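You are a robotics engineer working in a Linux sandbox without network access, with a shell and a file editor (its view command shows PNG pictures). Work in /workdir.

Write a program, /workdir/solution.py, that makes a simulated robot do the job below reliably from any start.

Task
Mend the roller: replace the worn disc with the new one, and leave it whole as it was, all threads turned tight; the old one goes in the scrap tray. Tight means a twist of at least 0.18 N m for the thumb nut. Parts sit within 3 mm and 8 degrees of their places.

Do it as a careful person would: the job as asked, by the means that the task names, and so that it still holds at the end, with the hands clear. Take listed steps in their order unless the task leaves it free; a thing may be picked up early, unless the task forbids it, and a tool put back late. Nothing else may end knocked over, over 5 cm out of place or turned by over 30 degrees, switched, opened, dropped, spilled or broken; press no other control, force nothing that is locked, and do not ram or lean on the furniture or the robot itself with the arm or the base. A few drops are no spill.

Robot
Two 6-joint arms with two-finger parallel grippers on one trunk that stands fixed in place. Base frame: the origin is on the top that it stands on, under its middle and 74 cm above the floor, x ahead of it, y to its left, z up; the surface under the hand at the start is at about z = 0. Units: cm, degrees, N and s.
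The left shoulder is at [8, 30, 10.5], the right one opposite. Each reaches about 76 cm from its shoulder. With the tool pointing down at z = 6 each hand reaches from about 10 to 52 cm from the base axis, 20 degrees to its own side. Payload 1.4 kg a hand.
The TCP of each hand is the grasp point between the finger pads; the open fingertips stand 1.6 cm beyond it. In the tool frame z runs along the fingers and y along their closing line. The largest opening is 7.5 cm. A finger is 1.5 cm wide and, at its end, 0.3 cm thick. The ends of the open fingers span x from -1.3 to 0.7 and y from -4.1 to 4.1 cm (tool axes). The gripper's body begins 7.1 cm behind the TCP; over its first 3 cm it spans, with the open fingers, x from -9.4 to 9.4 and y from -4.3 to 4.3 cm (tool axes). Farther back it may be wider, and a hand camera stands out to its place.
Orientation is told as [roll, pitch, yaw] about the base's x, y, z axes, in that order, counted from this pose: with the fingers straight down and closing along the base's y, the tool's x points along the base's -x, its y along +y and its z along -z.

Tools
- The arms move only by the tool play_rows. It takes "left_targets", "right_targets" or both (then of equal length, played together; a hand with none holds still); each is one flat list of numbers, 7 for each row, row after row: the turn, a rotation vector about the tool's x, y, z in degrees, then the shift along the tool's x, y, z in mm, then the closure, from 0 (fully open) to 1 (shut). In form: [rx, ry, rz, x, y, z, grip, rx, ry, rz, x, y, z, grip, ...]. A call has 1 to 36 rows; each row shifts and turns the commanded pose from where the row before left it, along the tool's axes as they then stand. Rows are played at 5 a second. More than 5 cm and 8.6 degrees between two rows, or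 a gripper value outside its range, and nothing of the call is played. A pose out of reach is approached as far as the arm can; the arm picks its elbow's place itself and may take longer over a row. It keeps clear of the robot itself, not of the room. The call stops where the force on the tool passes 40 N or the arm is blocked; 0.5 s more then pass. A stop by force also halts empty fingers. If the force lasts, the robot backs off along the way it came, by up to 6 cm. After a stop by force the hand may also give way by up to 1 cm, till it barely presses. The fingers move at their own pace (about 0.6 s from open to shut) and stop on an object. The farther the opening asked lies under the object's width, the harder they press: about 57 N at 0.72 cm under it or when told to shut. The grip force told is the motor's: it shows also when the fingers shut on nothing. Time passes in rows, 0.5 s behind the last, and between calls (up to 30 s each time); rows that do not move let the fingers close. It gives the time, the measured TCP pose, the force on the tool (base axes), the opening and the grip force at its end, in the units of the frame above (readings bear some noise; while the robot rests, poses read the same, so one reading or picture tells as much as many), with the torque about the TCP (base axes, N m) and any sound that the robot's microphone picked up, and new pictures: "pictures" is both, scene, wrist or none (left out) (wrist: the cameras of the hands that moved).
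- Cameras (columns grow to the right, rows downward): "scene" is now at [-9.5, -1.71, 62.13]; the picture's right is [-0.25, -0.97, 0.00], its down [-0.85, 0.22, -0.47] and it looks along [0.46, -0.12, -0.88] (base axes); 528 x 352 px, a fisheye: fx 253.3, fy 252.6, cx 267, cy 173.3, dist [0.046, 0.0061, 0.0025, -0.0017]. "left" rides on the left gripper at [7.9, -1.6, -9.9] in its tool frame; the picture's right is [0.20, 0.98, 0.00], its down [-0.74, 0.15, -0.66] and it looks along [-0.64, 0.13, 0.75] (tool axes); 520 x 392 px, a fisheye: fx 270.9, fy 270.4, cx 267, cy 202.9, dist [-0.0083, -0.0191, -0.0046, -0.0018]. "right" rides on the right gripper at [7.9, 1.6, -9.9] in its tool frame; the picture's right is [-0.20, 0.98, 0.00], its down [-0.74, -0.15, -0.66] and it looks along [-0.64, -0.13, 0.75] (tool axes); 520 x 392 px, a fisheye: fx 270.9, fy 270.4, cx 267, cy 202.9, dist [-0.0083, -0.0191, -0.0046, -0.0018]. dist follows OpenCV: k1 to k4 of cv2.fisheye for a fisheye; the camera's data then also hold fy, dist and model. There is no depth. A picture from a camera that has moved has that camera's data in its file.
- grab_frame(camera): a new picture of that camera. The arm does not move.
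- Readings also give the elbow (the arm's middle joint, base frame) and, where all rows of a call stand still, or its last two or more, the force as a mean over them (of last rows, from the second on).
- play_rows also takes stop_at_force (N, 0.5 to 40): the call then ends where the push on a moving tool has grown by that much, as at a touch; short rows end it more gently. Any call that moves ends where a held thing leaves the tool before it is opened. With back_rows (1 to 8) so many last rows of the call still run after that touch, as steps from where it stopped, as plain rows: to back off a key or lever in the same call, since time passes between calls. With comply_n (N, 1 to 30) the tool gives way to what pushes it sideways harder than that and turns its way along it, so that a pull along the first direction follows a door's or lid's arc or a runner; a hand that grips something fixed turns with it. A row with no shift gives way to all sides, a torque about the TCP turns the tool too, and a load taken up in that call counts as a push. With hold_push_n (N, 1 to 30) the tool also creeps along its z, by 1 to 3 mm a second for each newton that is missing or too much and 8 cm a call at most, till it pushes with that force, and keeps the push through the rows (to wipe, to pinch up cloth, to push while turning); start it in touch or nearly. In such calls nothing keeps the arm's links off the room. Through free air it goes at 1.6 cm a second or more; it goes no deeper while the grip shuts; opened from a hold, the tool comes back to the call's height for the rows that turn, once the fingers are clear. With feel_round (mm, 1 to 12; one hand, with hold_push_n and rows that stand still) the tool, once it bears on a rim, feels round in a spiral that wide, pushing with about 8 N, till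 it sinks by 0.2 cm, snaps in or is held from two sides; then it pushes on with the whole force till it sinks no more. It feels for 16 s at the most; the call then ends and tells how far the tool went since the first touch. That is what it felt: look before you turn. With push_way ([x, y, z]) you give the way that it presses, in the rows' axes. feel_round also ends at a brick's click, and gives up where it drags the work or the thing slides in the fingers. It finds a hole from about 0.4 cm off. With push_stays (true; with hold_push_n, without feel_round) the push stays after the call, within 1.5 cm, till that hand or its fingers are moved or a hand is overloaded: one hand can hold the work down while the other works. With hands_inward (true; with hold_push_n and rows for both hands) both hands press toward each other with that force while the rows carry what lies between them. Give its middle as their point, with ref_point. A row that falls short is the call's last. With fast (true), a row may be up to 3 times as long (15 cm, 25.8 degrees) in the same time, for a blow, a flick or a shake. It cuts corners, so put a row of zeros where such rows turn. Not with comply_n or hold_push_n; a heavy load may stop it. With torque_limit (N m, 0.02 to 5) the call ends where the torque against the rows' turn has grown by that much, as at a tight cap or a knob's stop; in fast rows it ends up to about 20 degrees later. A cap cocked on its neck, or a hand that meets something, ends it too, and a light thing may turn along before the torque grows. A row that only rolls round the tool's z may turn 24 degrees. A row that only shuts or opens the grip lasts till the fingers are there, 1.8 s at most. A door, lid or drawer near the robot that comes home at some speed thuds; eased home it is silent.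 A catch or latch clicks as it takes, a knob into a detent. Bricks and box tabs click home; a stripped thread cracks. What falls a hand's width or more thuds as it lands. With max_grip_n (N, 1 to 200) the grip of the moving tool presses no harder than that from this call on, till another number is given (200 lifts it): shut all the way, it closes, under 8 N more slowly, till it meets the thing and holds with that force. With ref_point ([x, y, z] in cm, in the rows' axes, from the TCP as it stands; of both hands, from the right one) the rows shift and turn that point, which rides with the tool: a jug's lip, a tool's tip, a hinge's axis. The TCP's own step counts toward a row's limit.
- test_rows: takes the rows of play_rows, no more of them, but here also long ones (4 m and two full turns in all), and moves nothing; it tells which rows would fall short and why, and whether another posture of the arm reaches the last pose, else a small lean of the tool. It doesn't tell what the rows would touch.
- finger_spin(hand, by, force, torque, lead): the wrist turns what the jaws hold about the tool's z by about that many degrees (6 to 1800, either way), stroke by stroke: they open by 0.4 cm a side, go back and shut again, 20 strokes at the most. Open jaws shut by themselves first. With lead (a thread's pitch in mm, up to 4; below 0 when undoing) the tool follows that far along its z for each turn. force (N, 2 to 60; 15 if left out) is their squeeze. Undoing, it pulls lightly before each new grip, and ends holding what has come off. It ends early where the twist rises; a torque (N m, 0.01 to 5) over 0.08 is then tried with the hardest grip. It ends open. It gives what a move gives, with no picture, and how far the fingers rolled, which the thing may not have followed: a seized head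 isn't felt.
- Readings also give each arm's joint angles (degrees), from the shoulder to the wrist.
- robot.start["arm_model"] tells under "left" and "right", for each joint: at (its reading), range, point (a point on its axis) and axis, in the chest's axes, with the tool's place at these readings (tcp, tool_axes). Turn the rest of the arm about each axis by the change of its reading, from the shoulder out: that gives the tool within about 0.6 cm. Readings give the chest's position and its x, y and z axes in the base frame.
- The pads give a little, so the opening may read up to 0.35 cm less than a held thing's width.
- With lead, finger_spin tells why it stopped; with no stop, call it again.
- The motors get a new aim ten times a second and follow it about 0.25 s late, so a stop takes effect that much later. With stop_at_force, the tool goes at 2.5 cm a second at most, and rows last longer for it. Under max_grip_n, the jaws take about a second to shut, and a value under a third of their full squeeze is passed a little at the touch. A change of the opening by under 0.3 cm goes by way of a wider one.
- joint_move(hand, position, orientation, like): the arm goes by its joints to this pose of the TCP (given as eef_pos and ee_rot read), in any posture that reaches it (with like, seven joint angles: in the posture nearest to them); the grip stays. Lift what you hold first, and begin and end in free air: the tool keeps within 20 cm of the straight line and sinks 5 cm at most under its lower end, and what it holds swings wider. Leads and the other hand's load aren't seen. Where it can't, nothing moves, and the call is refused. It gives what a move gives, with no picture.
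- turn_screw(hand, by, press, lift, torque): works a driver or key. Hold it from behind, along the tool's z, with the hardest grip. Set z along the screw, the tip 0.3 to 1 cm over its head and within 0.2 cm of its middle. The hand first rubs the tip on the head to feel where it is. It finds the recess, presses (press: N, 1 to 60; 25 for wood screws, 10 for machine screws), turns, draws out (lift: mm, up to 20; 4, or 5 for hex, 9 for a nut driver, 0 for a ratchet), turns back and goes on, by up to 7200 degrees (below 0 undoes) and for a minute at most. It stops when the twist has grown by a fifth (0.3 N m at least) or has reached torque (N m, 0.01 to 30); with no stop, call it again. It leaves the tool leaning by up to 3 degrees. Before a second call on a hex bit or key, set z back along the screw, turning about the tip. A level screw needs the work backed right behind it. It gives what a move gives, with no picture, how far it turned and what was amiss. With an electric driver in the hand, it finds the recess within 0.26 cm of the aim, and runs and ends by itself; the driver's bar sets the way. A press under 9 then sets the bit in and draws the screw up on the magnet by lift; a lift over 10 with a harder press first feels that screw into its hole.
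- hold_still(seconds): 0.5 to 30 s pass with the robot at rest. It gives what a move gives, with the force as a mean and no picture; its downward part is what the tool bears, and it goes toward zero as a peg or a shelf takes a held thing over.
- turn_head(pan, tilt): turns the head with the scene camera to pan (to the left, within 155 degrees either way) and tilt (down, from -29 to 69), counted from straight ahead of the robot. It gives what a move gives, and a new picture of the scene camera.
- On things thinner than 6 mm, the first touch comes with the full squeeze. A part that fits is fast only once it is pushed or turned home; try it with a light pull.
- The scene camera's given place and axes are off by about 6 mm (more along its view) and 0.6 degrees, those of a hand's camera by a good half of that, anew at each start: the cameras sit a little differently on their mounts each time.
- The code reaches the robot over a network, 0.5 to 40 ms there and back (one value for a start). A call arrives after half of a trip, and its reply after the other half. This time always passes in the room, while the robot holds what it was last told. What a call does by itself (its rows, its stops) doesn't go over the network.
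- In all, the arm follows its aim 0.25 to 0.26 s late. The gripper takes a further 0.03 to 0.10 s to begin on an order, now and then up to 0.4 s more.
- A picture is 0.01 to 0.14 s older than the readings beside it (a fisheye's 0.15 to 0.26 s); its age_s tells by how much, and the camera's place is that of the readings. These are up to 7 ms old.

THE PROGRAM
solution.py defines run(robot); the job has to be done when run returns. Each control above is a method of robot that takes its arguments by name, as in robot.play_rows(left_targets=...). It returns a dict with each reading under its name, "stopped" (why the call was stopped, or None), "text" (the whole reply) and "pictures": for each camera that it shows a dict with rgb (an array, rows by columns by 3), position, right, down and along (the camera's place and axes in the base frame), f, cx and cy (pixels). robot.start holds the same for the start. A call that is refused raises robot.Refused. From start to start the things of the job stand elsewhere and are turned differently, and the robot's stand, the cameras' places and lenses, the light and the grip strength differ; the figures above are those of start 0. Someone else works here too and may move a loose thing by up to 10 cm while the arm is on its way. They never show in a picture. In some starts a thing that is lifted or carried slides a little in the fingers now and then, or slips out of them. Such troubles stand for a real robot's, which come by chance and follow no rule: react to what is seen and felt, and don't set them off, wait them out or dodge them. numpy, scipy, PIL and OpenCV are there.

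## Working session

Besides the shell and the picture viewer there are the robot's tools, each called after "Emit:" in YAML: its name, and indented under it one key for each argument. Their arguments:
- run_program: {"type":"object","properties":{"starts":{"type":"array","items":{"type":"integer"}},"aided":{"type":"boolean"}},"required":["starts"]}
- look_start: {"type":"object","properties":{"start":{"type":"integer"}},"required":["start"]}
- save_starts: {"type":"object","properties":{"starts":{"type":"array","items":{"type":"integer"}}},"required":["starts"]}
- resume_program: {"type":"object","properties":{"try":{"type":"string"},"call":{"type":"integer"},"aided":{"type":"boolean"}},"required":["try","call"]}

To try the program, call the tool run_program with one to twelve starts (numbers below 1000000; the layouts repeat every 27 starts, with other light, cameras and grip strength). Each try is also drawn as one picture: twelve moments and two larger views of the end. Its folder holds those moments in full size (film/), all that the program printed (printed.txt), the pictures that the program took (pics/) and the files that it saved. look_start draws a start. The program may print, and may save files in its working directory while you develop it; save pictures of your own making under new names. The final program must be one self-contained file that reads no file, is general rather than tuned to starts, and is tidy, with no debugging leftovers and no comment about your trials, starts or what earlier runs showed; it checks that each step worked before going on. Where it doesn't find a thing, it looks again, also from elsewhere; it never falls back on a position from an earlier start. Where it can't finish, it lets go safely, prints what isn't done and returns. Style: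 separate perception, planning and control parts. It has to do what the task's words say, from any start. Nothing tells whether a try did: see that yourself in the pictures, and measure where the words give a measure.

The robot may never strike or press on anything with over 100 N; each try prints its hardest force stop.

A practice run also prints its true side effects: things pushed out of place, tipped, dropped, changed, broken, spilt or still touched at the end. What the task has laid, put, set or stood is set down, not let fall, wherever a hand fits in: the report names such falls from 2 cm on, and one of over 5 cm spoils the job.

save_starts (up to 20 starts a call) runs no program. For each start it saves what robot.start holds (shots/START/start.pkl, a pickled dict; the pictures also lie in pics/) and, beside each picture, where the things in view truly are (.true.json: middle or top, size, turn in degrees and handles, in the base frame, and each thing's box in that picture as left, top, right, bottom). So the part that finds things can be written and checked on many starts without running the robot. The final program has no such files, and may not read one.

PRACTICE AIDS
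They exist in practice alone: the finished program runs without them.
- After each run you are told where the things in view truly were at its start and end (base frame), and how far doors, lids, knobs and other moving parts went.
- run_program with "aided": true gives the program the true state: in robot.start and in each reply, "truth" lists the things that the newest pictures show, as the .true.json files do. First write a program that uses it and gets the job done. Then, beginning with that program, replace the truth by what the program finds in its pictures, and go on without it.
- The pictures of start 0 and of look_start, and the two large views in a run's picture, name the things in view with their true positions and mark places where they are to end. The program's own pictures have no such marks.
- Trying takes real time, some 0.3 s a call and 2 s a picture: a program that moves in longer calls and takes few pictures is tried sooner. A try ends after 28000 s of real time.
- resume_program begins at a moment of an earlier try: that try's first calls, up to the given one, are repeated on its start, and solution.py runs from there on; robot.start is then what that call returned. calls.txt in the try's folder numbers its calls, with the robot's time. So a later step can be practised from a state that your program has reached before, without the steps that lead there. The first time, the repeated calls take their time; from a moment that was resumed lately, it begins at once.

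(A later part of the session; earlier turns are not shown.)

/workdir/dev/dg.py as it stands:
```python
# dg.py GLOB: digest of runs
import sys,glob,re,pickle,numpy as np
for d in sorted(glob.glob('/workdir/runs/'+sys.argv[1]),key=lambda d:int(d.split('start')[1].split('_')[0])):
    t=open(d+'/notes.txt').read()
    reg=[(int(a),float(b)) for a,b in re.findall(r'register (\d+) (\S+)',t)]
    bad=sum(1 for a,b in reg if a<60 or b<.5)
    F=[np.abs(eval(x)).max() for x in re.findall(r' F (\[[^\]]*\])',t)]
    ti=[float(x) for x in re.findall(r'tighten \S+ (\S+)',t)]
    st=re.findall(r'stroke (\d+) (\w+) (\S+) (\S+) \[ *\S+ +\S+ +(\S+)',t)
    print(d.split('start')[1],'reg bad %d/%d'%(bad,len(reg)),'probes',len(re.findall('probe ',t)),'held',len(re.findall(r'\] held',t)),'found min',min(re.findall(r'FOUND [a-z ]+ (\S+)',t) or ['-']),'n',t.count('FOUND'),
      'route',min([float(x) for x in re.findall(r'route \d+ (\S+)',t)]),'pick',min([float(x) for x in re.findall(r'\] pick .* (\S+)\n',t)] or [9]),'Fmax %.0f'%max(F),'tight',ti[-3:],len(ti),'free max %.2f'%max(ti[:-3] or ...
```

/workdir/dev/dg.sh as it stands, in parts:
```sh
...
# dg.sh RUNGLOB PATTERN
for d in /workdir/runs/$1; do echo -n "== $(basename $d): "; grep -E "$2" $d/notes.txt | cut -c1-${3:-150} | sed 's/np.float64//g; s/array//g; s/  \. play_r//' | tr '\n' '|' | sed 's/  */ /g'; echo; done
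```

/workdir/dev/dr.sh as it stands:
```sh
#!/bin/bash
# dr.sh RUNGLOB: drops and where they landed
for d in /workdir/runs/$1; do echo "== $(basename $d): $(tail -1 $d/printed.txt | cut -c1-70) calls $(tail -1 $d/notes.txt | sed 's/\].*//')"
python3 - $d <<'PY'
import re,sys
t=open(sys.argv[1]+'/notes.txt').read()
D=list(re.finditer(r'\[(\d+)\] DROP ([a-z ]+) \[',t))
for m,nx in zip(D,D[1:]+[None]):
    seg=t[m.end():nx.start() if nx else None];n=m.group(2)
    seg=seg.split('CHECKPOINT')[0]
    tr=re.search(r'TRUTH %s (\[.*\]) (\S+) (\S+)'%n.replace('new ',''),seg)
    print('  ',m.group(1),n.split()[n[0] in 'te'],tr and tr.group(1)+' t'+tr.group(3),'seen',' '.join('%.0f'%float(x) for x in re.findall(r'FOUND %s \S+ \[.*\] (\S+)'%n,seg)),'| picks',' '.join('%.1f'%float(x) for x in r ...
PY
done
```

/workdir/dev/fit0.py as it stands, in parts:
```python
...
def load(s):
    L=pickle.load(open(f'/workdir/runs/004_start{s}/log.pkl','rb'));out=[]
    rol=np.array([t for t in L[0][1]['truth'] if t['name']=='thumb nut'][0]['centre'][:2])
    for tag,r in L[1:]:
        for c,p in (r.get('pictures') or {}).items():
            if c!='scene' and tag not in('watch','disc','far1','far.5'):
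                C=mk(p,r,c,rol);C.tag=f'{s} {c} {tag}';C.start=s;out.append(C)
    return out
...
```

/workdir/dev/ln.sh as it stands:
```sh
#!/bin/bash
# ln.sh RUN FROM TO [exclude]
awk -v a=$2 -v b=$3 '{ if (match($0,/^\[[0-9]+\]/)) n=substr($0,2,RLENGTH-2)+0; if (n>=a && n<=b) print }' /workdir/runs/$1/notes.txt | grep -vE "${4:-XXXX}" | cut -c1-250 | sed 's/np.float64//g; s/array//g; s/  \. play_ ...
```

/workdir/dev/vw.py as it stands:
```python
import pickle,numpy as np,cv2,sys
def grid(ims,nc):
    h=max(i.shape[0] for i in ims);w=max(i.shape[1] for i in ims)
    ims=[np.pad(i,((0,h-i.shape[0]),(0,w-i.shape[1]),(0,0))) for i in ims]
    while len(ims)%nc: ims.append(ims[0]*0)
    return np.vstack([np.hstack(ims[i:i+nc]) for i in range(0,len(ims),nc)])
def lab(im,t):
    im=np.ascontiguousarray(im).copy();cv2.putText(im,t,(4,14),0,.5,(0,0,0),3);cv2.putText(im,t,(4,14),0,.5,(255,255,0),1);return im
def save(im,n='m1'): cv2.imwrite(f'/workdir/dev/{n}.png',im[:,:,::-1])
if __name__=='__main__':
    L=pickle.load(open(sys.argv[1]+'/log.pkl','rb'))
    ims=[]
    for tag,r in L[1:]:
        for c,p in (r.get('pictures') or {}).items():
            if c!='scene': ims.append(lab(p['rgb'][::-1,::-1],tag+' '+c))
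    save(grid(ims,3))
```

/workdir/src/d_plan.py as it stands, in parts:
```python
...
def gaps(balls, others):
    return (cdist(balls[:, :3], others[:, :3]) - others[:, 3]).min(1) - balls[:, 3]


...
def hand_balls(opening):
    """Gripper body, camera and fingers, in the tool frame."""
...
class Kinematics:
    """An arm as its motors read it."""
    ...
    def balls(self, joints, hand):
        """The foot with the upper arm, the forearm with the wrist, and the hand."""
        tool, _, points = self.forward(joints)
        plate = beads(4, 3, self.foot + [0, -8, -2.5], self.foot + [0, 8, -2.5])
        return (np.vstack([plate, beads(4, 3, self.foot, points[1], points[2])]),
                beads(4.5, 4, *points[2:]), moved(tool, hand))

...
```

Emit:
run_program:
  starts: [0,2,4,6,8,9,10,11]
  aided: true

```text
start 0: the program ran to its end; ended at 603 s after 411 calls; force stops 0; side effects: none; picture: runs/018_start0/film.png
truly, at the start (base frame, cm): disc middle [26.0, 3.0, 6.0], turned -90.0 degrees; disc middle [26.0, 3.0, 8.8], turned -90.0 degrees; disc middle [15.9, -19.4, 1.0], turned 29.0 degrees; end flange middle [26.0, 3.0, 13.1], turned -90.0 degrees; thumb nut middle [26.0, 3.0, 14.5], turned -90.0 degrees; worn disc middle [26.0, 3.0, 11.6], turned -90.0 degrees; roll scrap top [21.2, 24.8, 0.4], turned -111.0 degrees; scrap tray middle [21.2, 24.8, 1.8], turned -111.0 degrees; roller leaflet middle [47.8, 12.3, 13.3], turned -91.0 degrees
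truly, at the end (base frame, cm): disc middle [26.0, 3.0, 6.0], turned -90.0 degrees; nylon spacer middle [26.0, 3.0, 7.4], turned -90.0 degrees; disc middle [26.0, 3.0, 8.8], turned -90.0 degrees; nylon spacer middle [26.0, 3.0, 10.2], turned -90.0 degrees; disc middle [26.0, 3.0, 11.6], turned -30.0 degrees; end flange middle [26.0, 3.0, 13.1], turned 20.0 degrees; thumb nut middle [32.6, 23.0, 0.9], turned -86.0 degrees; worn disc middle [21.4, 25.0, 1.4], turned -105.0 degrees; roll scrap top [21.2, 24.8, 0.4], turned -111.0 degrees; scrap tray middle [21.2, 24.8, 1.8], turned -111.0 degrees; roller leaflet middle [47.8, 12.3, 13.3], turned -91.0 degrees
the new disc slipped out of the fingers
the end flange slipped out of the fingers
the end flange slipped out of the fingers
the thumb nut slipped out of the fingers
solution.py:662: UserWarning: Gimbal lock detected. Setting third angle to zero since it is not possible to uniquely determine all angles.
  fits = (fit_part(picture, part, guess, leeway) for guess in guesses)
the thumb nut slipped out of the fingers
Stopped: the thumb nut could not be picked up. Not done: fit and tighten the thumb nut; move the hands clear

start 2: the program ran to its end; ended at 673 s after 454 calls; force stops 0; side effects: none; picture: runs/018_start2/film.png
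truly, at the start (base frame, cm): disc middle [31.0, -2.0, 6.0], turned -90.0 degrees; disc middle [31.0, -2.0, 8.8], turned -90.0 degrees; disc middle [33.5, -19.4, 1.0], turned -134.0 degrees; end flange middle [31.0, -2.0, 13.1], turned -90.0 degrees; thumb nut middle [31.0, -2.0, 14.5], turned -90.0 degrees; worn disc middle [31.0, -2.0, 11.6], turned -90.0 degrees; roll scrap top [28.1, 21.7, 0.4], turned -71.0 degrees; scrap tray middle [28.1, 21.7, 1.8], turned -71.0 degrees; roller leaflet middle [50.5, -2.8, 13.3], turned -92.0 degrees
truly, at the end (base frame, cm): disc middle [31.0, -2.0, 6.0], turned -90.0 degrees; disc middle [31.0, -2.0, 8.8], turned -90.0 degrees; disc middle [31.0, -2.0, 11.6], turned -91.0 degrees; end flange middle [32.1, -0.6, 14.8], turned 145.0 degrees; thumb nut middle [21.7, -11.6, 0.9], turned -128.0 degrees; worn disc middle [28.2, 21.8, 1.4], turned -44.0 degrees; roll scrap top [28.1, 21.7, 0.4], turned -71.0 degrees; scrap tray middle [28.1, 21.7, 1.8], turned -71.0 degrees
the new disc slipped out of the fingers
the end flange slipped out of the fingers
the end flange slipped out of the fingers
Stopped: the end flange was not found within reach. Not done: fit the end flange; fit and tighten the thumb nut; move the hands clear

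start 4: the program ran to its end; ended at 792 s after 541 calls; force stops 0; side effects: none; picture: runs/018_start4/film.png
truly, at the start (base frame, cm): disc middle [31.0, -7.0, 6.0], turned -90.0 degrees; nylon spacer middle [31.0, -7.0, 7.4], turned -90.0 degrees; disc middle [31.0, -7.0, 8.8], turned -90.0 degrees; disc middle [26.8, -21.1, 1.0], turned -1.0 degrees; end flange middle [31.0, -7.0, 13.1], turned -90.0 degrees; thumb nut middle [31.0, -7.0, 14.5], turned -90.0 degrees; worn disc middle [31.0, -7.0, 11.6], turned -90.0 degrees; roll scrap top [19.0, 4.1, 0.4], turned -56.0 degrees; roller leaflet middle [54.9, -6.9, 13.3], turned -89.0 degrees; scrap tray middle [19.0, 4.1, 1.8], turned -56.0 degrees
truly, at the end (base frame, cm): disc middle [31.0, -7.0, 6.0], turned -90.0 degrees; nylon spacer middle [31.0, -7.0, 7.4], turned -90.0 degrees; disc middle [31.0, -7.0, 8.8], turned -90.0 degrees; nylon spacer middle [31.0, -7.0, 10.2], turned -90.0 degrees; disc middle [31.0, -7.0, 11.6], turned 29.0 degrees; end flange middle [31.0, -7.1, 13.1], turned -64.0 degrees; thumb nut middle [31.0, -7.0, 14.5], turned -136.0 degrees; worn disc middle [18.8, 4.1, 1.4], turned -82.0 degrees; roll scrap top [19.0, 4.1, 0.4], turned -56.0 degrees; scrap tray middle [19.0, 4.1, 1.8], turned -56.0 degrees
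the new disc slipped out of the fingers
the end flange slipped out of the fingers
the end flange slipped out of the fingers
the end flange slipped out of the fingers
the thumb nut slipped out of the fingers
the thumb nut slipped out of the fingers
the thumb nut slipped out of the fingers
the thumb nut slipped out of the fingers
The roller is mended, its nut is tight, and the worn disc is in the scrap tray.

start 6: the program ran to its end; ended at 488 s after 349 calls; force stops 0; side effects: none; picture: runs/018_start6/film.png
truly, at the start (base frame, cm): disc middle [31.0, 8.0, 6.0], turned -90.0 degrees; nylon spacer middle [31.0, 8.0, 7.4], turned -90.0 degrees; disc middle [31.0, 8.0, 8.8], turned -90.0 degrees; disc middle [29.6, -7.9, 1.0], turned -132.0 degrees; end flange middle [31.0, 8.0, 13.1], turned -90.0 degrees; thumb nut middle [31.0, 8.0, 14.5], turned -90.0 degrees; worn disc middle [31.0, 8.0, 11.6], turned -90.0 degrees; roll scrap top [23.0, 32.4, 0.4], turned -84.0 degrees; scrap tray middle [23.0, 32.4, 1.8], turned -84.0 degrees; roller leaflet middle [54.6, 6.7, 13.3], turned -95.0 degrees
truly, at the end (base frame, cm): disc middle [31.0, 8.0, 6.0], turned -90.0 degrees; nylon spacer middle [31.0, 8.0, 7.4], turned -90.0 degrees; disc middle [31.0, 8.0, 8.8], turned -90.0 degrees; nylon spacer middle [31.0, 8.0, 10.2], turned -90.0 degrees; disc middle [31.0, 8.0, 11.6], turned -151.0 degrees; end flange middle [31.0, 8.0, 13.1], turned -59.0 degrees; thumb nut middle [18.3, 18.6, 1.7], turned 144.0 degrees; worn disc middle [23.3, 32.6, 1.4], turned -64.0 degrees; roll scrap top [23.0, 32.4, 0.4], turned -84.0 degrees; scrap tray middle [23.0, 32.4, 1.8], turned -84.0 degrees
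the new disc slipped out of the fingers
the end flange slipped out of the fingers
the thumb nut slipped out of the fingers
Stopped: the thumb nut could not be picked up. Not done: fit and tighten the thumb nut; move the hands clear

start 8: the program ran to its end; ended at 660 s after 496 calls; force stops 0; side effects: none; picture: runs/018_start8/film.png
truly, at the start (base frame, cm): disc middle [21.0, 3.0, 6.0], turned -90.0 degrees; disc middle [21.0, 3.0, 8.8], turned -90.0 degrees; disc middle [26.0, -13.7, 1.0], turned 114.0 degrees; end flange middle [21.0, 3.0, 13.1], turned -90.0 degrees; thumb nut middle [21.0, 3.0, 14.5], turned -90.0 degrees; worn disc middle [21.0, 3.0, 11.6], turned -90.0 degrees; roll scrap top [26.0, 29.7, 0.4], turned -88.0 degrees; scrap tray middle [26.0, 29.7, 1.8], turned -88.0 degrees; roller leaflet middle [42.8, -3.4, 13.3], turned -90.0 degrees
truly, at the end (base frame, cm): disc middle [21.0, 3.0, 6.0], turned -90.0 degrees; nylon spacer middle [21.0, 3.0, 7.4], turned -90.0 degrees; disc middle [21.0, 3.0, 8.8], turned -90.0 degrees; nylon spacer middle [21.0, 3.0, 10.2], turned -90.0 degrees; disc middle [21.0, 3.0, 11.6], turned -150.0 degrees; end flange middle [18.1, 10.5, 0.8], turned -38.0 degrees; thumb nut middle [16.7, -13.2, 0.9], turned -124.0 degrees; worn disc middle [26.1, 29.8, 1.4], turned -38.0 degrees; roll scrap top [26.1, 29.7, 0.4], turned -88.0 degrees; scrap tray middle [26.1, 29.7, 1.8], turned -88.0 degrees; roller leaflet middle [42.8, -3.4, 13.3], turned -90.0 degrees
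the new disc slipped out of the fingers
the new disc slipped out of the fingers
the end flange slipped out of the fingers
Stopped: the end flange could not be picked up. Not done: fit the end flange; fit and tighten the thumb nut; move the hands clear

start 9: the program ran to its end; ended at 564 s after 354 calls; force stops 0; side effects: none; picture: runs/018_start9/film.png
truly, at the start (base frame, cm): disc middle [21.0, -2.0, 6.0], turned -90.0 degrees; disc middle [21.0, -2.0, 8.8], turned -90.0 degrees; disc middle [29.3, -19.7, 1.0], turned -137.0 degrees; end flange middle [21.0, -2.0, 13.1], turned -90.0 degrees; thumb nut middle [21.0, -2.0, 14.5], turned -90.0 degrees; worn disc middle [21.0, -2.0, 11.6], turned -90.0 degrees; roll scrap top [26.0, 18.8, 0.4], turned -101.0 degrees; scrap tray middle [26.0, 18.8, 1.8], turned -101.0 degrees; roller leaflet middle [46.0, -3.5, 13.3], turned -88.0 degrees
truly, at the end (base frame, cm): disc middle [21.0, -2.0, 6.0], turned -90.0 degrees; nylon spacer middle [21.0, -2.0, 7.4], turned -90.0 degrees; disc middle [21.0, -2.0, 8.8], turned -90.0 degrees; nylon spacer middle [21.0, -2.0, 10.2], turned -90.0 degrees; disc middle [21.0, -2.0, 11.6], turned -30.0 degrees; end flange middle [15.1, 3.9, 2.2], turned -45.0 degrees; thumb nut middle [21.4, -16.8, 0.9], turned -124.0 degrees; worn disc middle [26.0, 18.9, 1.4], turned -50.0 degrees; roll scrap top [26.0, 18.8, 0.4], turned -101.0 degrees; scrap tray middle [26.0, 18.8, 1.8], turned -101.0 degrees; roller leaflet middle [46.1, -4.2, 13.3], turned -88.0 degrees
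the end flange slipped out of the fingers
the new disc slipped out of the fingers
the new disc slipped out of the fingers
the end flange slipped out of the fingers
Stopped: the end flange was not found within reach. Not done: fit the end flange; fit and tighten the thumb nut; move the hands clear

start 10: the program ran to its end; ended at 422 s after 278 calls; force stops 0; side effects: none; picture: runs/018_start10/film.png
truly, at the start (base frame, cm): disc middle [31.0, 8.0, 6.0], turned -90.0 degrees; disc middle [31.0, 8.0, 8.8], turned -90.0 degrees; disc middle [27.4, -6.1, 1.0], turned 108.0 degrees; end flange middle [31.0, 8.0, 13.1], turned -90.0 degrees; thumb nut middle [31.0, 8.0, 14.5], turned -90.0 degrees; worn disc middle [31.0, 8.0, 11.6], turned -90.0 degrees; roll scrap top [29.5, 34.3, 0.4], turned -66.0 degrees; scrap tray middle [29.5, 34.3, 1.8], turned -66.0 degrees; roller leaflet middle [53.0, 13.9, 13.3], turned -85.0 degrees
truly, at the end (base frame, cm): disc middle [31.0, 8.0, 6.0], turned -90.0 degrees; disc middle [31.0, 8.0, 8.8], turned -90.0 degrees; disc middle [31.0, 8.0, 11.6], turned 89.0 degrees; end flange middle [39.9, 15.7, 0.5], turned 121.0 degrees; thumb nut middle [18.2, 10.7, 0.9], turned 172.0 degrees; worn disc middle [29.4, 34.2, 1.4], turned -31.0 degrees; roll scrap top [29.5, 34.3, 0.4], turned -66.0 degrees; scrap tray middle [29.5, 34.3, 1.8], turned -66.0 degrees; roller leaflet middle [53.1, 13.9, 13.3], turned -85.0 degrees
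the new disc slipped out of the fingers
the end flange slipped out of the fingers
the end flange slipped out of the fingers
Stopped: the end flange was not found within reach. Not done: fit the end flange; fit and tighten the thumb nut; move the hands clear

start 11: the program ran to its end; ended at 580 s after 383 calls; force stops 0; side effects: none; picture: runs/018_start11/film.png
truly, at the start (base frame, cm): disc middle [26.0, 3.0, 6.0], turned -90.0 degrees; disc middle [26.0, 3.0, 8.8], turned -90.0 degrees; disc middle [28.6, -14.1, 1.0], turned -131.0 degrees; end flange middle [26.0, 3.0, 13.1], turned -90.0 degrees; thumb nut middle [26.0, 3.0, 14.5], turned -90.0 degrees; worn disc middle [26.0, 3.0, 11.6], turned -90.0 degrees; roll scrap top [28.2, 29.9, 0.4], turned -63.0 degrees; scrap tray middle [28.2, 29.9, 1.8], turned -63.0 degrees; roller leaflet middle [49.5, -10.7, 13.3], turned -97.0 degrees
truly, at the end (base frame, cm): disc middle [26.0, 3.0, 6.0], turned -90.0 degrees; disc middle [26.0, 3.0, 8.8], turned -90.0 degrees; disc middle [26.0, 3.0, 11.6], turned 90.0 degrees; thumb nut middle [14.4, 10.0, 0.9], turned -180.0 degrees; worn disc middle [28.2, 30.1, 1.4], turned -39.0 degrees; roll scrap top [28.2, 29.9, 0.4], turned -63.0 degrees; scrap tray middle [28.2, 29.9, 1.8], turned -63.0 degrees; roller leaflet middle [49.5, -10.7, 13.3], turned -97.0 degrees
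the new disc slipped out of the fingers
the new disc slipped out of the fingers
the end flange slipped out of the fingers
the end flange slipped out of the fingers
Stopped: the end flange was not found within reach. Not done: fit the end flange; fit and tighten the thumb nut; move the hands clear
```

```bash
cd /workdir/dev; ./dr.sh '018_*'; python3 dg.py '018_*' | cut -c1-220; grep -E "HANG [a-z ]+ 0\.[4-9]" ../runs/018_*/notes.txt | sed 's/np.float64//g' | cut -c9-170
```

```text
== 018_start0: Stopped: the thumb nut could not be picked up. Not done: fit and tight calls [411
   159 new [26.0, 3.0, 11.6] t0 seen  | picks 
   181 flange [35.5, -7.7, 0.5] t180 seen 0 0 0 | picks 1.5
   208 flange [29.4, 12.9, 0.5] t0 seen 0 0 0 | picks 1.2
   270 nut [21.6, -1.8, 1.7] t145 seen 67 0 0 | picks 1.4 1.1 1.4
   308 nut [32.6, 23.0, 0.9] t180 seen 180 180 0 180 0 180 180 2 180 0 180 0 180 180 0 180 4 180 180 0 | picks 1.9 1.0 1.6 0.9 1.7 1.0 1.6 1.0 1.6 0.9 1.7 1.0 1.7 1.0 1.8 1.0
== 018_start10: Stopped: the end flange was not found within reach. Not done: fit the  calls [278
   159 new [31.0, 8.0, 11.6] t0 seen  | picks 
   181 flange [35.9, -17.2, 0.5] t180 seen 0 0 1 | picks 5.0
   207 flange [39.9, 15.7, 0.5] t0 seen  | picks 2.0 -1.0 0.2 0.6 1.3 3.0
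== 018_start11: Stopped: the end flange was not found within reach. Not done: fit the  calls [383
   164 new [49.6, 23.1, 2.8] t90 seen 89 90 91 89 90 89 89 89 89 89 0 1 2 | picks 4.5 2.9 2.6 2.8 2.6 2.9 3.5
   242 new [26.0, 3.0, 11.6] t0 seen  | picks 
   263 flange [19.3, -5.1, 0.5] t180 seen 1 1 1 | picks 1.3
   291 flange [25.6, 62.8, 2.2] t90 seen  | picks 1.6 0.6 4.5 2.5 2.0 2.1 4.5 2.1 -2.7
== 018_start2: Stopped: the end flange was not found within reach. Not done: fit the  calls [454
   159 new [31.0, -2.0, 11.6] t0 seen  | picks 
   189 flange [38.2, -10.1, 0.5] t0 seen 0 0 0 | picks 0.6
   216 flange [23.9, -8.4, 1.4] t155 seen 11 13 20 | picks 2.4 0.8 0.9 0.7 0.6 1.4 1.4 -2.1 4.1 3.3 7.5 4.4
== 018_start4: The roller is mended, its nut is tight, and the worn disc is in the sc calls [541
   163 new [31.0, -7.0, 11.6] t0 seen  | picks 
   184 flange [42.4, -13.6, 0.5] t180 seen 0 0 0 0 0 0 | picks 0.3 0.8 1.1 1.8
   249 flange [42.7, -4.3, 0.5] t180 seen 0 0 0 | picks 0.3 1.2 0.4
   324 nut [31.0, -7.0, 15.2] t0 seen  | picks 
   379 nut [40.3, -13.6, 0.9] t0 seen 0 0 0 | picks 0.7
== 018_start6: Stopped: the thumb nut could not be picked up. Not done: fit and tight calls [349
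   166 new [31.0, 8.0, 11.6] t0 seen  | picks 
   187 flange [31.0, 8.0, 13.1] t0 seen  | picks 
   207 nut [42.0, -5.9, 0.9] t180 seen 180 180 180 180 90 90 90 90 90 90 90 90 90 90 90 90 90 90 90 90 90 90 90 90 90 90 90 90 90 90 | picks 1.8 0.8 2.5 2.8 2.4 2.7 2.3 2.7 2.4 2.8 2.5 2.7 2.4 2.7 2.4 2.7 2.4 2.7
== 018_start8: Stopped: the end flange could not be picked up. Not done: fit the end  calls [496
   165 new [24.5, 9.5, 1.7] t15 seen 15 15 15 | picks 0.7
   194 new [18.2, -10.9, 2.3] t148 seen 31 31 32 | picks 1.6
   265 flange [20.1, 2.8, 14.9] t86 seen  | picks 
   273 flange [18.1, 10.5, 0.8] t7 seen 0 7 7 7 7 7 7 7 7 7 7 7 7 7 7 7 7 7 7 7 7 7 7 7 7 7 7 7 7 7 7 7 7 7 7 7 7 7 7 7 7 7 7 7 7 7 7 7 | picks 1.8 1.7 1.8 1.8 1.7 1.7 1.7 1.7 1.7 1.7 1.7 1.7 1.7 1.8 1.7 1.7
== 018_start9: Stopped: the end flange was not found within reach. Not done: fit the  calls [354
   191 new [23.9, -8.9, 1.6] t14 seen 14 14 | picks 1.5
   220 new [21.0, -2.0, 11.6] t0 seen  | picks 
   242 flange [25.2, 6.2, 0.5] t180 seen 0 | picks 1.0
   270 flange [21.9, -1.9, 15.0] t93 seen  | picks 2.0 0.2 0.1 -0.0 -1.0 1.3 -1.8 3.2 2.1 -4.0
0 reg bad 13/72 probes 1 held 1 found min 0.16 n 39 route -0.49 pick 0.93 Fmax 9 tight [] 0 free max 0.00 [] zmin [] stops 0 {'thud'}
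2 reg bad 8/75 probes 4 held 7 found min 0.15 n 15 route 0.16 pick -2.15 Fmax 9 tight [] 0 free max 0.00 [] zmin [] stops 0 {'thud'}
4 reg bad 12/74 probes 2 held 2 found min 0.61 n 22 route -0.43 pick 0.29 Fmax 8 tight [0.03, 0.34, 0.61] 41 free max 0.06 ('16', '-50.98') zmin 13.51 stops 3 {'thud'}
6 reg bad 4/64 probes 0 held 0 found min 0.70 n 42 route 0.02 pick 0.76 Fmax 8 tight [] 0 free max 0.00 [] zmin [] stops 0 {'thud'}
8 reg bad 9/89 probes 1 held 2 found min 0.60 n 61 route 0.02 pick 0.68 Fmax 10 tight [] 0 free max 0.00 [] zmin [] stops 64 {'thud'}
9 reg bad 11/64 probes 0 held 3 found min 0.75 n 13 route -0.14 pick -3.97 Fmax 17 tight [] 0 free max 0.00 [] zmin [] stops 1 {'thud'}
10 reg bad 10/50 probes 0 held 0 found min 0.81 n 10 route 0.02 pick -0.97 Fmax 11 tight [] 0 free max 0.00 [] zmin [] stops 0 {'thud'}
11 reg bad 22/71 probes 0 held 0 found min 0.53 n 24 route 0.09 pick -2.66 Fmax 9 tight [] 0 free max 0.00 [] zmin [] stops 0 {'thud'}
018_start2/notes.txt:[366] HANG end flange 0.59 (83, array([30.89, -2.53, 15.53]), (26.576412129596218), (168.06582172155046))
```

```bash
cd /workdir/dev; f(){ ./ln.sh $1 $2 $3 'register|route|fit |blob' | grep -E "${4:-pick|FOUND|TRUTH}" | cut -c1-${5:-150}; echo; }; f 018_start0 318 342; f 018_start6 226 252; f 018_start8 285 297 . 330
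```

```text
[320] pick left ((-3.8976000705910536), 15) 1.95
[323] FOUND thumb nut 0.95 [32.33 23.5 0.81] 179.93 38.48
[325] pick left ((-93.86121374696702), -33) 0.97
[328] FOUND thumb nut 0.93 [32.27 23.52 0.69] 179.88 37.88
[330] FOUND thumb nut 0.58 [32.28 23.51 0.2 ] 0.06 171.05
[332] pick left ((-3.865608603811493), 15) 1.65
[335] FOUND thumb nut 0.95 [32.36 23.51 0.79] 179.98 83.43
[337] pick left ((-93.81897061445498), -33) 0.93
[340] FOUND thumb nut 0.61 [32.26 23.54 0.12] 0.06 165.56
[342] pick left ((-3.804961935138291), 15) 1.66

[228] FOUND thumb nut 0.96 [41.94 -6. 0.88] 179.75 3.59
[230] FOUND thumb nut 0.92 [41.91 -6.14 0.81] 179.63 18.42
[232] FOUND thumb nut 0.91 [41.84 -6.22 0.8 ] 179.58 24.48
[239] TRUTH thumb nut [18.1, 18.4, 8.3] 132.00 99
[246] pick left ((-125.17114872334311), 25) 2.52
[249] TRUTH thumb nut [18.3, 18.6, 1.7] 144.00 90
[249] FOUND thumb nut 0.98 [18.05 18.09 1.59] 89.84 55.21
[251] FOUND thumb nut 0.78 [18.38 18.53 1.58] 90.25 -125.40

[285] . turn_head
[285] pick left ((-64.72360029943258), 40) 1.79
[286] l t436 [24.26, 42.08, 15.56] [1.5, -7.7, 32.4] F [0.39, -0.23, 0.16] T [0.01, 0.04, 0.0] w 6.40 0.00
[287] l t440 [18.82, 11.93, 8.47] [1.6, -37.3, -66.4] F [0.8, -1.0, 0.1] T [-0.03, 0.01, 0.0] w 6.40 0.10
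[288] l t440 [18.82, 11.93, 8.47] [1.6, -37.3, -66.4] F [0.05, 0.11, 0.4] T [0.03, 0.06, 0.01] w 6.40 0.10
[288] FOUND end flange 0.60 [18.99 11.06 0.7 ] 0.22 170.39
[289] l t442 [18.49, 11.64, 3.83] [1.7, -37.6, -66.9] F [0.9, 0.1, 0.3] T [0.05, 0.03, 0.0] w 6.40 0.00
[290] l t443 [18.52, 11.61, 3.83] [1.7, -37.7, -66.9] F [0.22, 0.23, 0.62] T [0.01, -0.02, -0.03] w 6.40 0.00
[290] FOUND end flange 0.89 [18.91 11.11 0.83] 7.19 153.80
[291] l t444 [18.38, 11.67, 3.4] [2.1, -37.7, -67.3] F [1.1, 0.4, 0.6] T [0.01, 0.03, -0.04] w 6.40 0.00 left hand out of reach, approached as far as the arm can: row 3 (row 3: the arm would meet the robot's body; short by 1.0 cm and 0.0 d
[292] l t445 [18.37, 11.66, 3.4] [2.1, -37.8, -67.3] F [0.47, 0.02, 0.38] T [-0.01, 0.0, -0.02] w 6.40 0.00
[292] FOUND end flange 0.91 [18.9 11.1 0.82] 7.16 153.37
[293] l t446 [18.37, 11.66, 3.4] [2.1, -37.7, -67.3] F [-0.4, -0.9, -0.1] T [-0.01, 0.02, 0.02] w 6.40 0.00 left hand out of reach, approached as far as the arm can: row 1 (row 1: the arm would meet the robot's body; short by 1.3 cm and 0.
[294] l t447 [18.37, 11.66, 3.4] [2.1, -37.7, -67.3] F [0.2, 0.6, -0.2] T [-0.01, -0.03, -0.02] w 6.40 0.10 left hand out of reach, approached as far as the arm can: row 1 (row 1: the arm would meet the robot's body; short by 1.3 cm and 0.
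[295] l t448 [18.37, 11.66, 3.39] [2.1, -37.7, -67.3] F [-0.1, 0.1, -0.2] T [0.02, 0.05, -0.03] w 6.40 0.00 left hand out of reach, approached as far as the arm can: row 1 (row 1: the arm would meet the robot's body; short by 1.2 cm and 0.
[296] l t449 [18.4, 11.69, 3.39] [2.1, -37.7, -67.2] F [-0.06, 0.12, 0.19] T [-0.02, -0.01, -0.01] w 0.00 41.80
[297] l t450 [18.39, 11.69, 3.39] [2.1, -37.7, -67.3] F [-0.02, 0.01, 0.4] T [0.03, 0.03, -0.01] w 6.43 0.00
```

```bash
cd /workdir/dev; f(){ ./ln.sh $1 $2 $3 'register|route' | grep -E "${4:-pick|FOUND|TRUTH}" | cut -c1-${5:-150}; echo; }; f 018_start2 226 366 'pick|FOUND|TRUTH end|held|probe|roomiest'; f 018_start10 217 240 'blob|pick';  f 018_start9 280 354 'blob|pick|F \[[^]]*[0-9][0-9]\.'; python3 - <<'E'
from sol import *
ims=[]
for run,idx in (('018_start10',range(219,226)),('018_start2',range(230,246))):
    L=pickle.load(open('/workdir/runs/'+run+'/log.pkl','rb'))
    for i in idx:
        for c,p in (L[i][2].get('pictures') or {}).items():
            im=p['rgb'] if c=='scene' else p['rgb'][::-1,::-1]
            ims.append(lab(im,'%s %d %s'%(run,i,c)))
save(grid(ims,3))
E
```

```text
[228] pick right ((48.2517802517368), 30) 2.36
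[231] FOUND end flange 0.52 [24.06 -9.52 0.97] 10.66 68.01
[241] TRUTH end flange [31.0, -2.0, 17.1] 28.00 165
[241] held [31.04 -2.81 16.21 -0.25 0.02 -1.15] off axis [-0.1 -0.06 16.21]
[243] TRUTH end flange [29.9, -3.2, 16.9] 28.00 165
[243] held [29.94 -4.01 16.03 -0.27 0.03 -1.11] off axis [-1.22 -1.25 16.03]
[245] TRUTH end flange [27.8, -5.4, 17.1] 28.00 165
[245] held [27.58 -6.71 16.48 1.59 -4.44 -1.14] off axis [-3.6 -3.93 16.48]
[257] probe (0, 0, 0) 14.74
[260] TRUTH end flange [31.5, -1.5, 16.4] 28.00 160
[260] held [31.1 -2.85 15.93 -0.25 0.15 -1.04] off axis [-0.04 -0.1 15.93]
[274] probe (0.15, 0, 0) 14.68
[296] TRUTH end flange [39.0, 10.4, 0.5] 34.00 180
[302] pick right ((10.754075086201162), 40) 0.79
[305] FOUND end flange 0.28 [38.98 9.71 0.5 ] 12.78 -178.00
[309] FOUND end flange 0.15 [38.87 9.68 0.71] 19.79 172.31
[317] TRUTH end flange [30.9, -2.0, 16.5] 73.00 160
[317] held [30.97 -2.84 16.37 -0.3 0.2 37.98] off axis [-0.17 -0.09 16.37]
[319] TRUTH end flange [29.8, -3.3, 16.6] 73.00 160
[319] held [29.61 -4.73 16.38 1.67 0.58 38. ] off axis [-1.55 -1.96 16.38]
[328] probe (0, 0, 0) 15.08
[331] TRUTH end flange [31.4, -1.5, 16.8] 73.00 161
[331] held [31.14 -2.71 16.2 3.4 5.89 38.1 ] off axis [-0. 0.04 16.2 ]
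[343] probe (0.15, 0, 0) 14.66
[362] TRUTH end flange [32.1, -0.6, 14.8] 145.00 90

[219] blob end flange 0.04 [ 2.5 -44. 0. ]
[220] blob end flange 0.05 [ 1.5 -44.5 0. ]
[221] blob end flange 0.07 [ 0.25 -49.75 0. ]
[223] blob end flange 0.12 [13.25 5.25 0. ]
[225] blob end flange 0.49 [ 4.75 -13. 0. ]
[225] pick right ((54.17428019067346), 30) 2.01
[229] blob end flange 0.07 [-6.5 -9. 0. ]
[234] blob end flange 0.12 [ 0.25 -22.25 0. ]
[236] blob end flange 0.29 [48.5 -6.75 0. ]
[236] pick right ((28.665202342854453), 40) -0.97
[238] blob end flange 0.36 [40. 15.25 0. ]
[238] pick left ((6.539638488285949), 30) 0.24

[281] l t434 [13.59, 5.49, 5.0] [-3.8, -36.8, -43.0] F [-1.0, 2.6, 13.0] T [0.13, -0.04, 0.05] w 0.90 60.40
[282] l t434 [13.63, 5.49, 4.93] [-3.8, -36.7, -43.0] F [-2.8, 5.6, 16.7] T [0.21, -0.01, 0.04] w 0.90 60.00
[283] l t435 [13.78, 5.16, 4.9] [-4.3, -37.8, -42.8] F [-1.3, 3.8, 14.1] T [0.15, -0.03, -0.01] w 0.90 59.70
[285] pick left ((-64.75148955259472), 15) 2.03
[288] blob end flange 0.46 [21.5 9.75 0. ]
[292] blob end flange 0.20 [38. 16.75 0. ]
[293] blob end flange 0.16 [40.5 17.75 0. ]
[294] blob end flange 0.41 [36.75 16. 0. ]
[294] pick left ((-74.49447272134155), 40) 0.25
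[297] blob end flange 0.00 [45.25 11.75 0. ]
[301] blob end flange 0.32 [13.25 1. 0. ]
[301] pick left ((-45.968403768620476), 40) 0.07
[304] blob end flange 0.33 [21. 9.75 0. ]
[308] blob end flange 0.34 [ 14. -33.5 0. ]
[308] pick right ((46.310536267105206), -20) -0.02
[312] blob end flange 0.08 [ 10.25 -42.5 0. ]
[317] blob end flange 0.39 [ 0.25 -23.25 0. ]
[317] pick right ((190.46801626017884), -20) -0.99
[319] blob end flange 0.23 [22.25 9. 0. ]
[319] pick left ((-102.28015577692162), 15) 1.32
[322] blob end flange 0.08 [21. 8.75 0. ]
[326] blob end flange 0.41 [39.5 7. 0. ]
[326] pick left ((-14.483836234454074), 40) -1.80
[329] blob end flange 0.10 [ 13.75 -41.75 0. ]
[331] blob end flange 0.33 [26.25 35.25 0. ]
[331] pick left ((14.507939715604886), 15) 3.16
[335] blob end flange 0.07 [23. 29.25 0. ]
[340] blob end flange 0.22 [16.75 10.25 0. ]
[340] pick left ((-141.452556315328), 15) 2.14
[344] blob end flange 0.43 [11. -0.25 0. ]
[349] blob end flange 0.18 [26.75 8.25 0. ]
[351] blob end flange 0.28 [ 49. -20.25 0. ]
[351] pick right ((-87.23720669438426), -20) -3.97
 return self.pick_up(part)
 File "solution.py", line 1486, in pick_up
```

View /workdir/dev/m1.png

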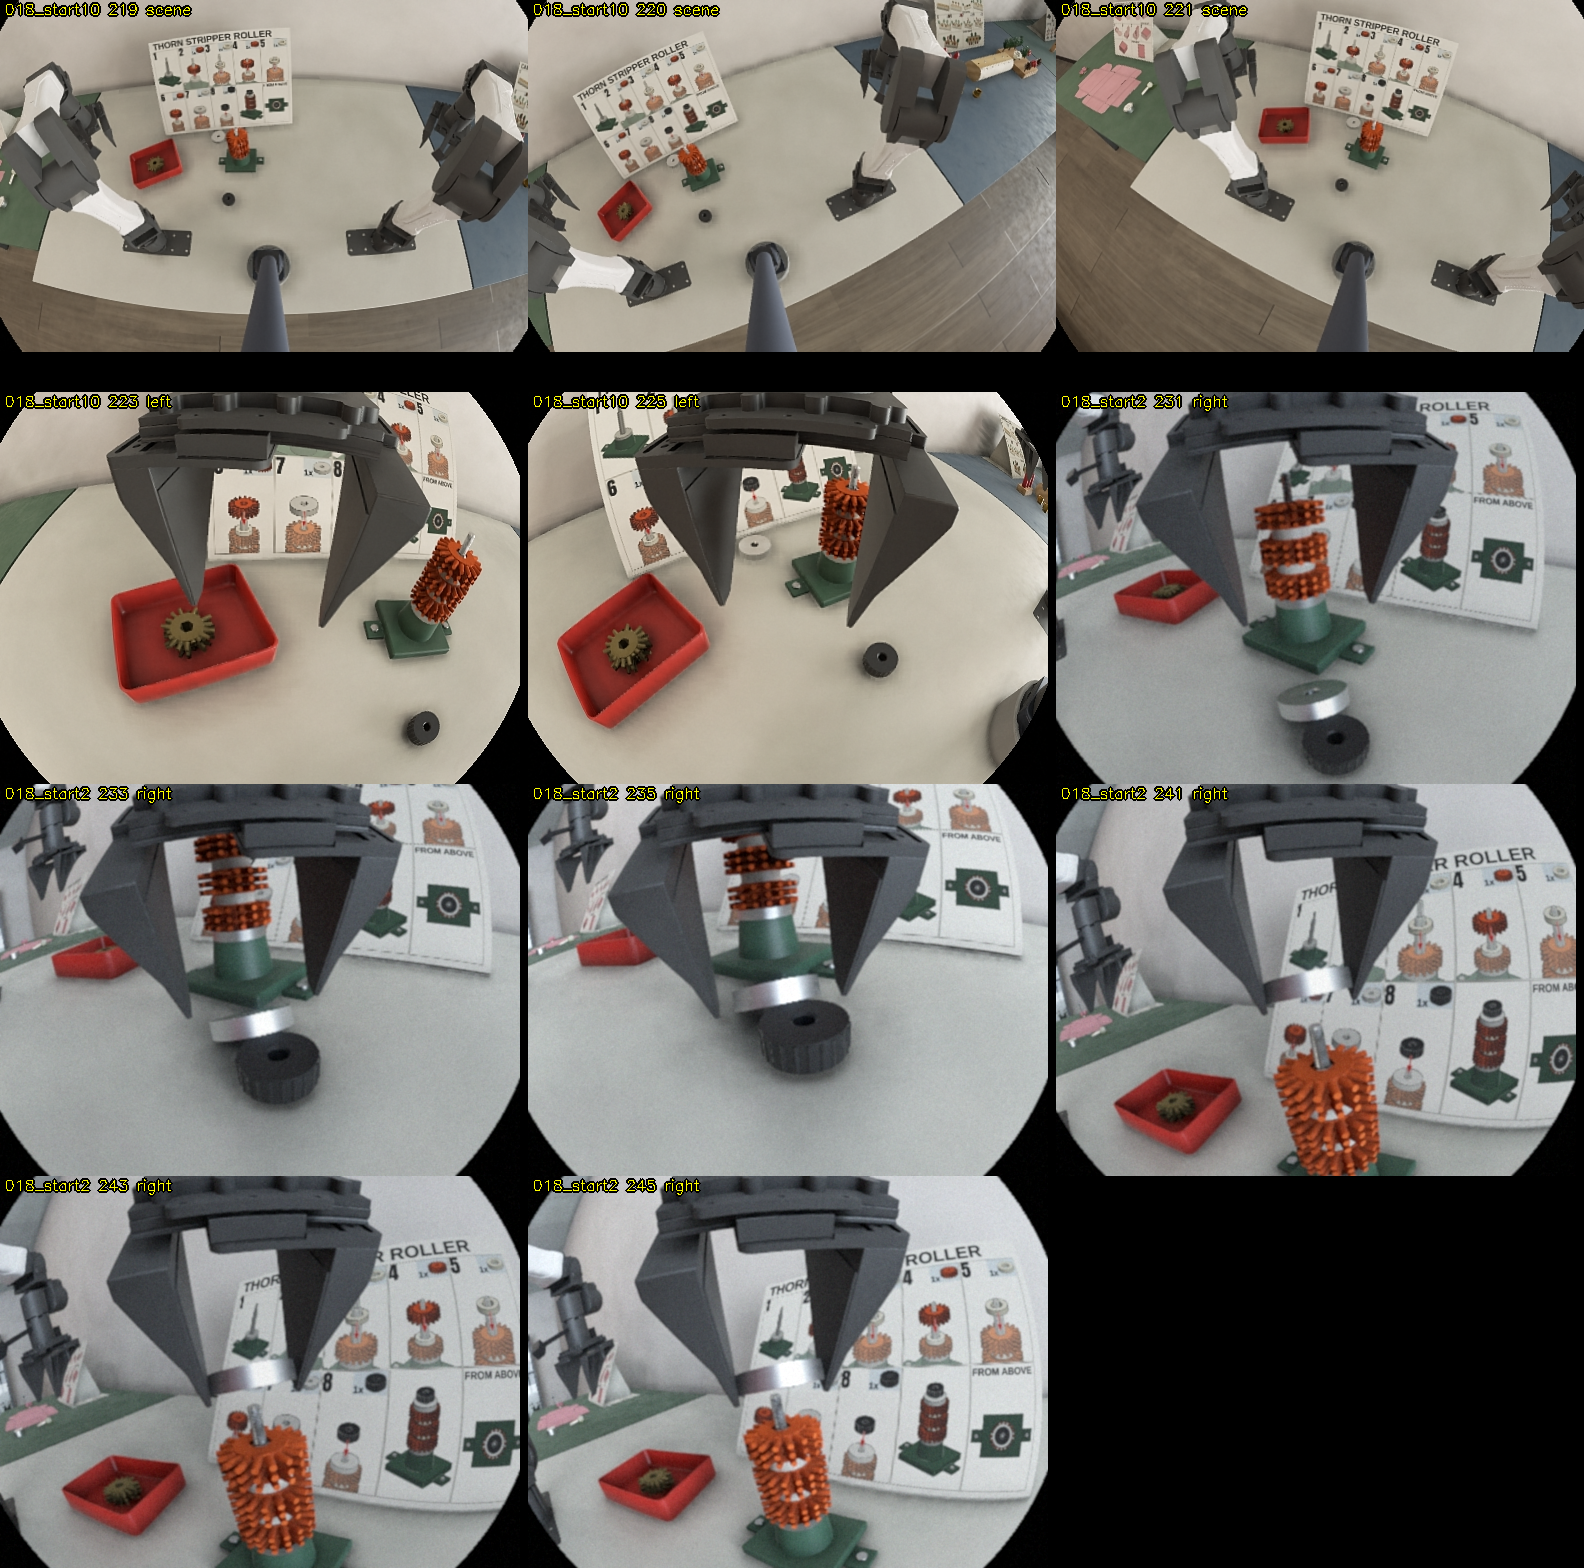

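```bash
cd /workdir/dev; f(){ ./ln.sh $1 $2 $3 'register|route' | grep -E "${4:-pick|FOUND|TRUTH}" | cut -c1-${5:-150}; echo; }; f 018_start9 250 285 'r t|l t|DROP|FOUND|TRUTH end|held|room|pick' 130 | tail -42; python3 - <<'E'
from sol import *
L=pickle.load(open('/workdir/runs/018_start8/log.pkl','rb'));K=Kinematics(L[0][2],'left')
j=np.array(L[293][2]['left_joint angles'])[K.used];u,f,h=K.balls(j,hand_balls(6.4));g=gaps(h,u);print(j,g.min(),h[g.argmin()],u[gaps(u,h).argmin()],gaps(f[-4:],u))
E
```

```text
[256] l t404 [25.67, 7.02, 9.05] [0.6, -30.4, -101.7] F [0.0, 0.4, -0.7] T [-0.03, -0.01, 0.0] w 6.44 0.00
[257] l t404 [25.67, 7.02, 9.04] [0.6, -30.4, -101.8] F [-0.03, 0.32, 0.4] T [-0.02, 0.01, 0.0] w 6.44 0.10
[257] FOUND end flange 0.96 [24.08 6.68 0.57] 0.46 50.81
[258] l t406 [25.42, 6.7, 4.14] [0.5, -30.4, -102.9] F [-0.2, 0.2, 0.2] T [0.03, 0.01, -0.01] w 6.44 0.10
[259] l t407 [25.37, 6.75, 4.09] [0.4, -30.3, -102.9] F [0.18, -0.07, 0.26] T [0.02, -0.01, -0.02] w 6.44 0.10
[260] l t409 [25.38, 6.65, 2.49] [0.6, -30.6, -103.3] F [0.2, -0.1, 0.5] T [0.02, -0.02, -0.02] w 6.44 0.10
[261] l t409 [25.38, 6.65, 2.49] [0.6, -30.6, -103.3] F [0.17, 0.16, 0.18] T [0.03, 0.04, -0.03] w 6.44 0.10
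[262] l t410 [25.27, 6.69, 2.07] [0.5, -30.6, -103.3] F [-1.2, 1.6, 0.4] T [0.03, 0.06, 0.02] w 6.44 0.00
[263] l t411 [25.27, 6.71, 1.89] [0.2, -30.6, -103.1] F [0.4, -0.7, 1.3] T [0.01, 0.02, 0.0] w 6.44 0.00
[264] l t412 [25.32, 6.71, 1.92] [0.2, -30.6, -102.7] F [0.1, 0.2, 0.0] T [0.0, 0.01, -0.03] w 6.44 0.10
[265] l t414 [25.32, 6.74, 1.89] [0.2, -30.6, -102.7] F [-0.15, -0.1, -0.15] T [0.0, -0.01, 0.03] w 4.34 60.40
[266] l t415 [25.32, 6.71, 8.37] [-0.2, -30.4, -102.8] F [0.4, -1.1, -1.3] T [-0.04, -0.01, 0.03] w 4.34 60.50
[267] l t418 [20.75, -1.75, 18.19] [-0.3, -29.7, -67.4] F [0.4, -1.0, 0.6] T [0.03, 0.04, -0.04] w 4.34 60.00
[268] l t419 [20.85, -1.67, 18.24] [-0.4, -29.7, -67.2] F [0.8, -2.0, 0.9] T [0.03, 0.0, 0.02] w 4.34 59.80
[269] l t420 [20.83, -1.4, 18.12] [-0.2, -30.3, -67.1] F [0.4, -1.8, 1.1] T [0.02, 0.04, 0.01] w 4.34 59.80
[270] l t420 [21.02, -1.24, 17.87] [0.1, -30.5, -67.2] F [0.5, -0.2, -0.3] T [0.0, 0.04, 0.01] w 4.34 59.80
[270] DROP end flange [0.3 0.46 0. ]
[271] l t422 [21.02, -1.25, 17.87] [0.1, -30.5, -67.2] F [0.1, 0.04, -0.29] T [0.02, 0.02, -0.01] w 4.93 0.00
[272] l t423 [21.37, -1.17, 18.01] [0.8, -30.6, -67.3] F [0.12, 0.18, 0.21] T [0.02, -0.02, 0.01] w 0.90 59.80
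[273] l t424 [21.32, -1.33, 18.25] [1.5, -30.5, -67.3] F [0.5, 1.1, -0.7] T [0.0, -0.06, 0.02] w 0.90 59.60
[274] l t424 [21.32, -1.34, 18.26] [1.5, -30.5, -67.4] F [1.35, 1.13, -0.99] T [0.03, -0.04, 0.01] w 0.90 59.60
[274] TRUTH end flange [21.9, -1.9, 15.0] -67.00 93
[274] held [20.57 -1.28 16.35 -0.46 -1.37 36.12] off axis [ 0.73 0.43 16.35]
[275] l t425 [20.71, 0.13, 18.34] [1.6, -31.0, -67.5] F [0.9, -1.0, 1.4] T [0.0, -0.05, 0.05] w 0.90 59.70
[276] l t426 [20.7, 0.13, 18.34] [1.6, -31.0, -67.5] F [1.4, -0.43, 0.21] T [-0.02, -0.06, 0.02] w 0.90 59.50
[276] TRUTH end flange [21.3, -0.5, 15.1] -67.00 93
[276] held [19.94 0.18 16.44 -0.95 -1.36 36.08] off axis [ 0.11 1.89 16.44]
[277] l t427 [19.08, 2.89, 18.57] [0.4, -30.7, -67.3] F [0.4, -0.9, 0.0] T [0.0, -0.05, 0.04] w 0.90 60.00
[278] l t428 [19.04, 2.86, 18.56] [0.3, -30.7, -67.4] F [0.54, -0.68, 0.11] T [0.02, -0.05, -0.02] w 0.90 59.60
[278] TRUTH end flange [19.4, 2.2, 15.4] -67.00 92
[278] held [18.12 2.85 16.68 -0.41 -0.29 35.36] off axis [-1.69 4.57 16.68]
[278] roomiest (([12., 8., 0.]), (-44.75148955259472)) 3.44
[279] l t431 [12.85, 7.98, 8.97] [-0.6, -29.5, -45.3] F [0.7, -2.2, -0.5] T [0.0, 0.03, -0.03] w 0.90 60.60
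[280] l t432 [12.84, 8.0, 8.96] [-0.6, -29.4, -45.4] F [0.15, -0.43, 0.18] T [0.05, 0.03, -0.03] w 0.90 59.90
[280] TRUTH end flange [13.6, 7.6, 5.8] -46.00 91
[281] l t434 [13.59, 5.49, 5.0] [-3.8, -36.8, -43.0] F [-1.0, 2.6, 13.0] T [0.13, -0.04, 0.05] w 0.90 60.40
[282] l t434 [13.63, 5.49, 4.93] [-3.8, -36.7, -43.0] F [-2.8, 5.6, 16.7] T [0.21, -0.01, 0.04] w 0.90 60.00
[283] l t435 [13.78, 5.16, 4.9] [-4.3, -37.8, -42.8] F [-1.3, 3.8, 14.1] T [0.15, -0.03, -0.01] w 0.90 59.70
[284] l t436 [13.81, 5.05, 5.05] [-4.3, -38.5, -42.8] F [-0.01, 0.48, 0.33] T [0.01, -0.03, 0.02] w 2.10 0.00
[285] l t438 [13.6, 4.98, 11.91] [-4.3, -38.7, -43.2] F [-0.3, 1.1, -1.1] T [0.02, 0.01, -0.05] w 2.10 0.00
[285] pick left ((-64.75148955259472), 15) 2.03

[ 53.4 -35.4 155.   23.   83.6 -11.1] 1.873072831659604 [11.84 22.19  6.36  2.5 ] [ 6.9  28.78  7.88  4.  ] [11.5  11.5   9.73  8.2 ]
```

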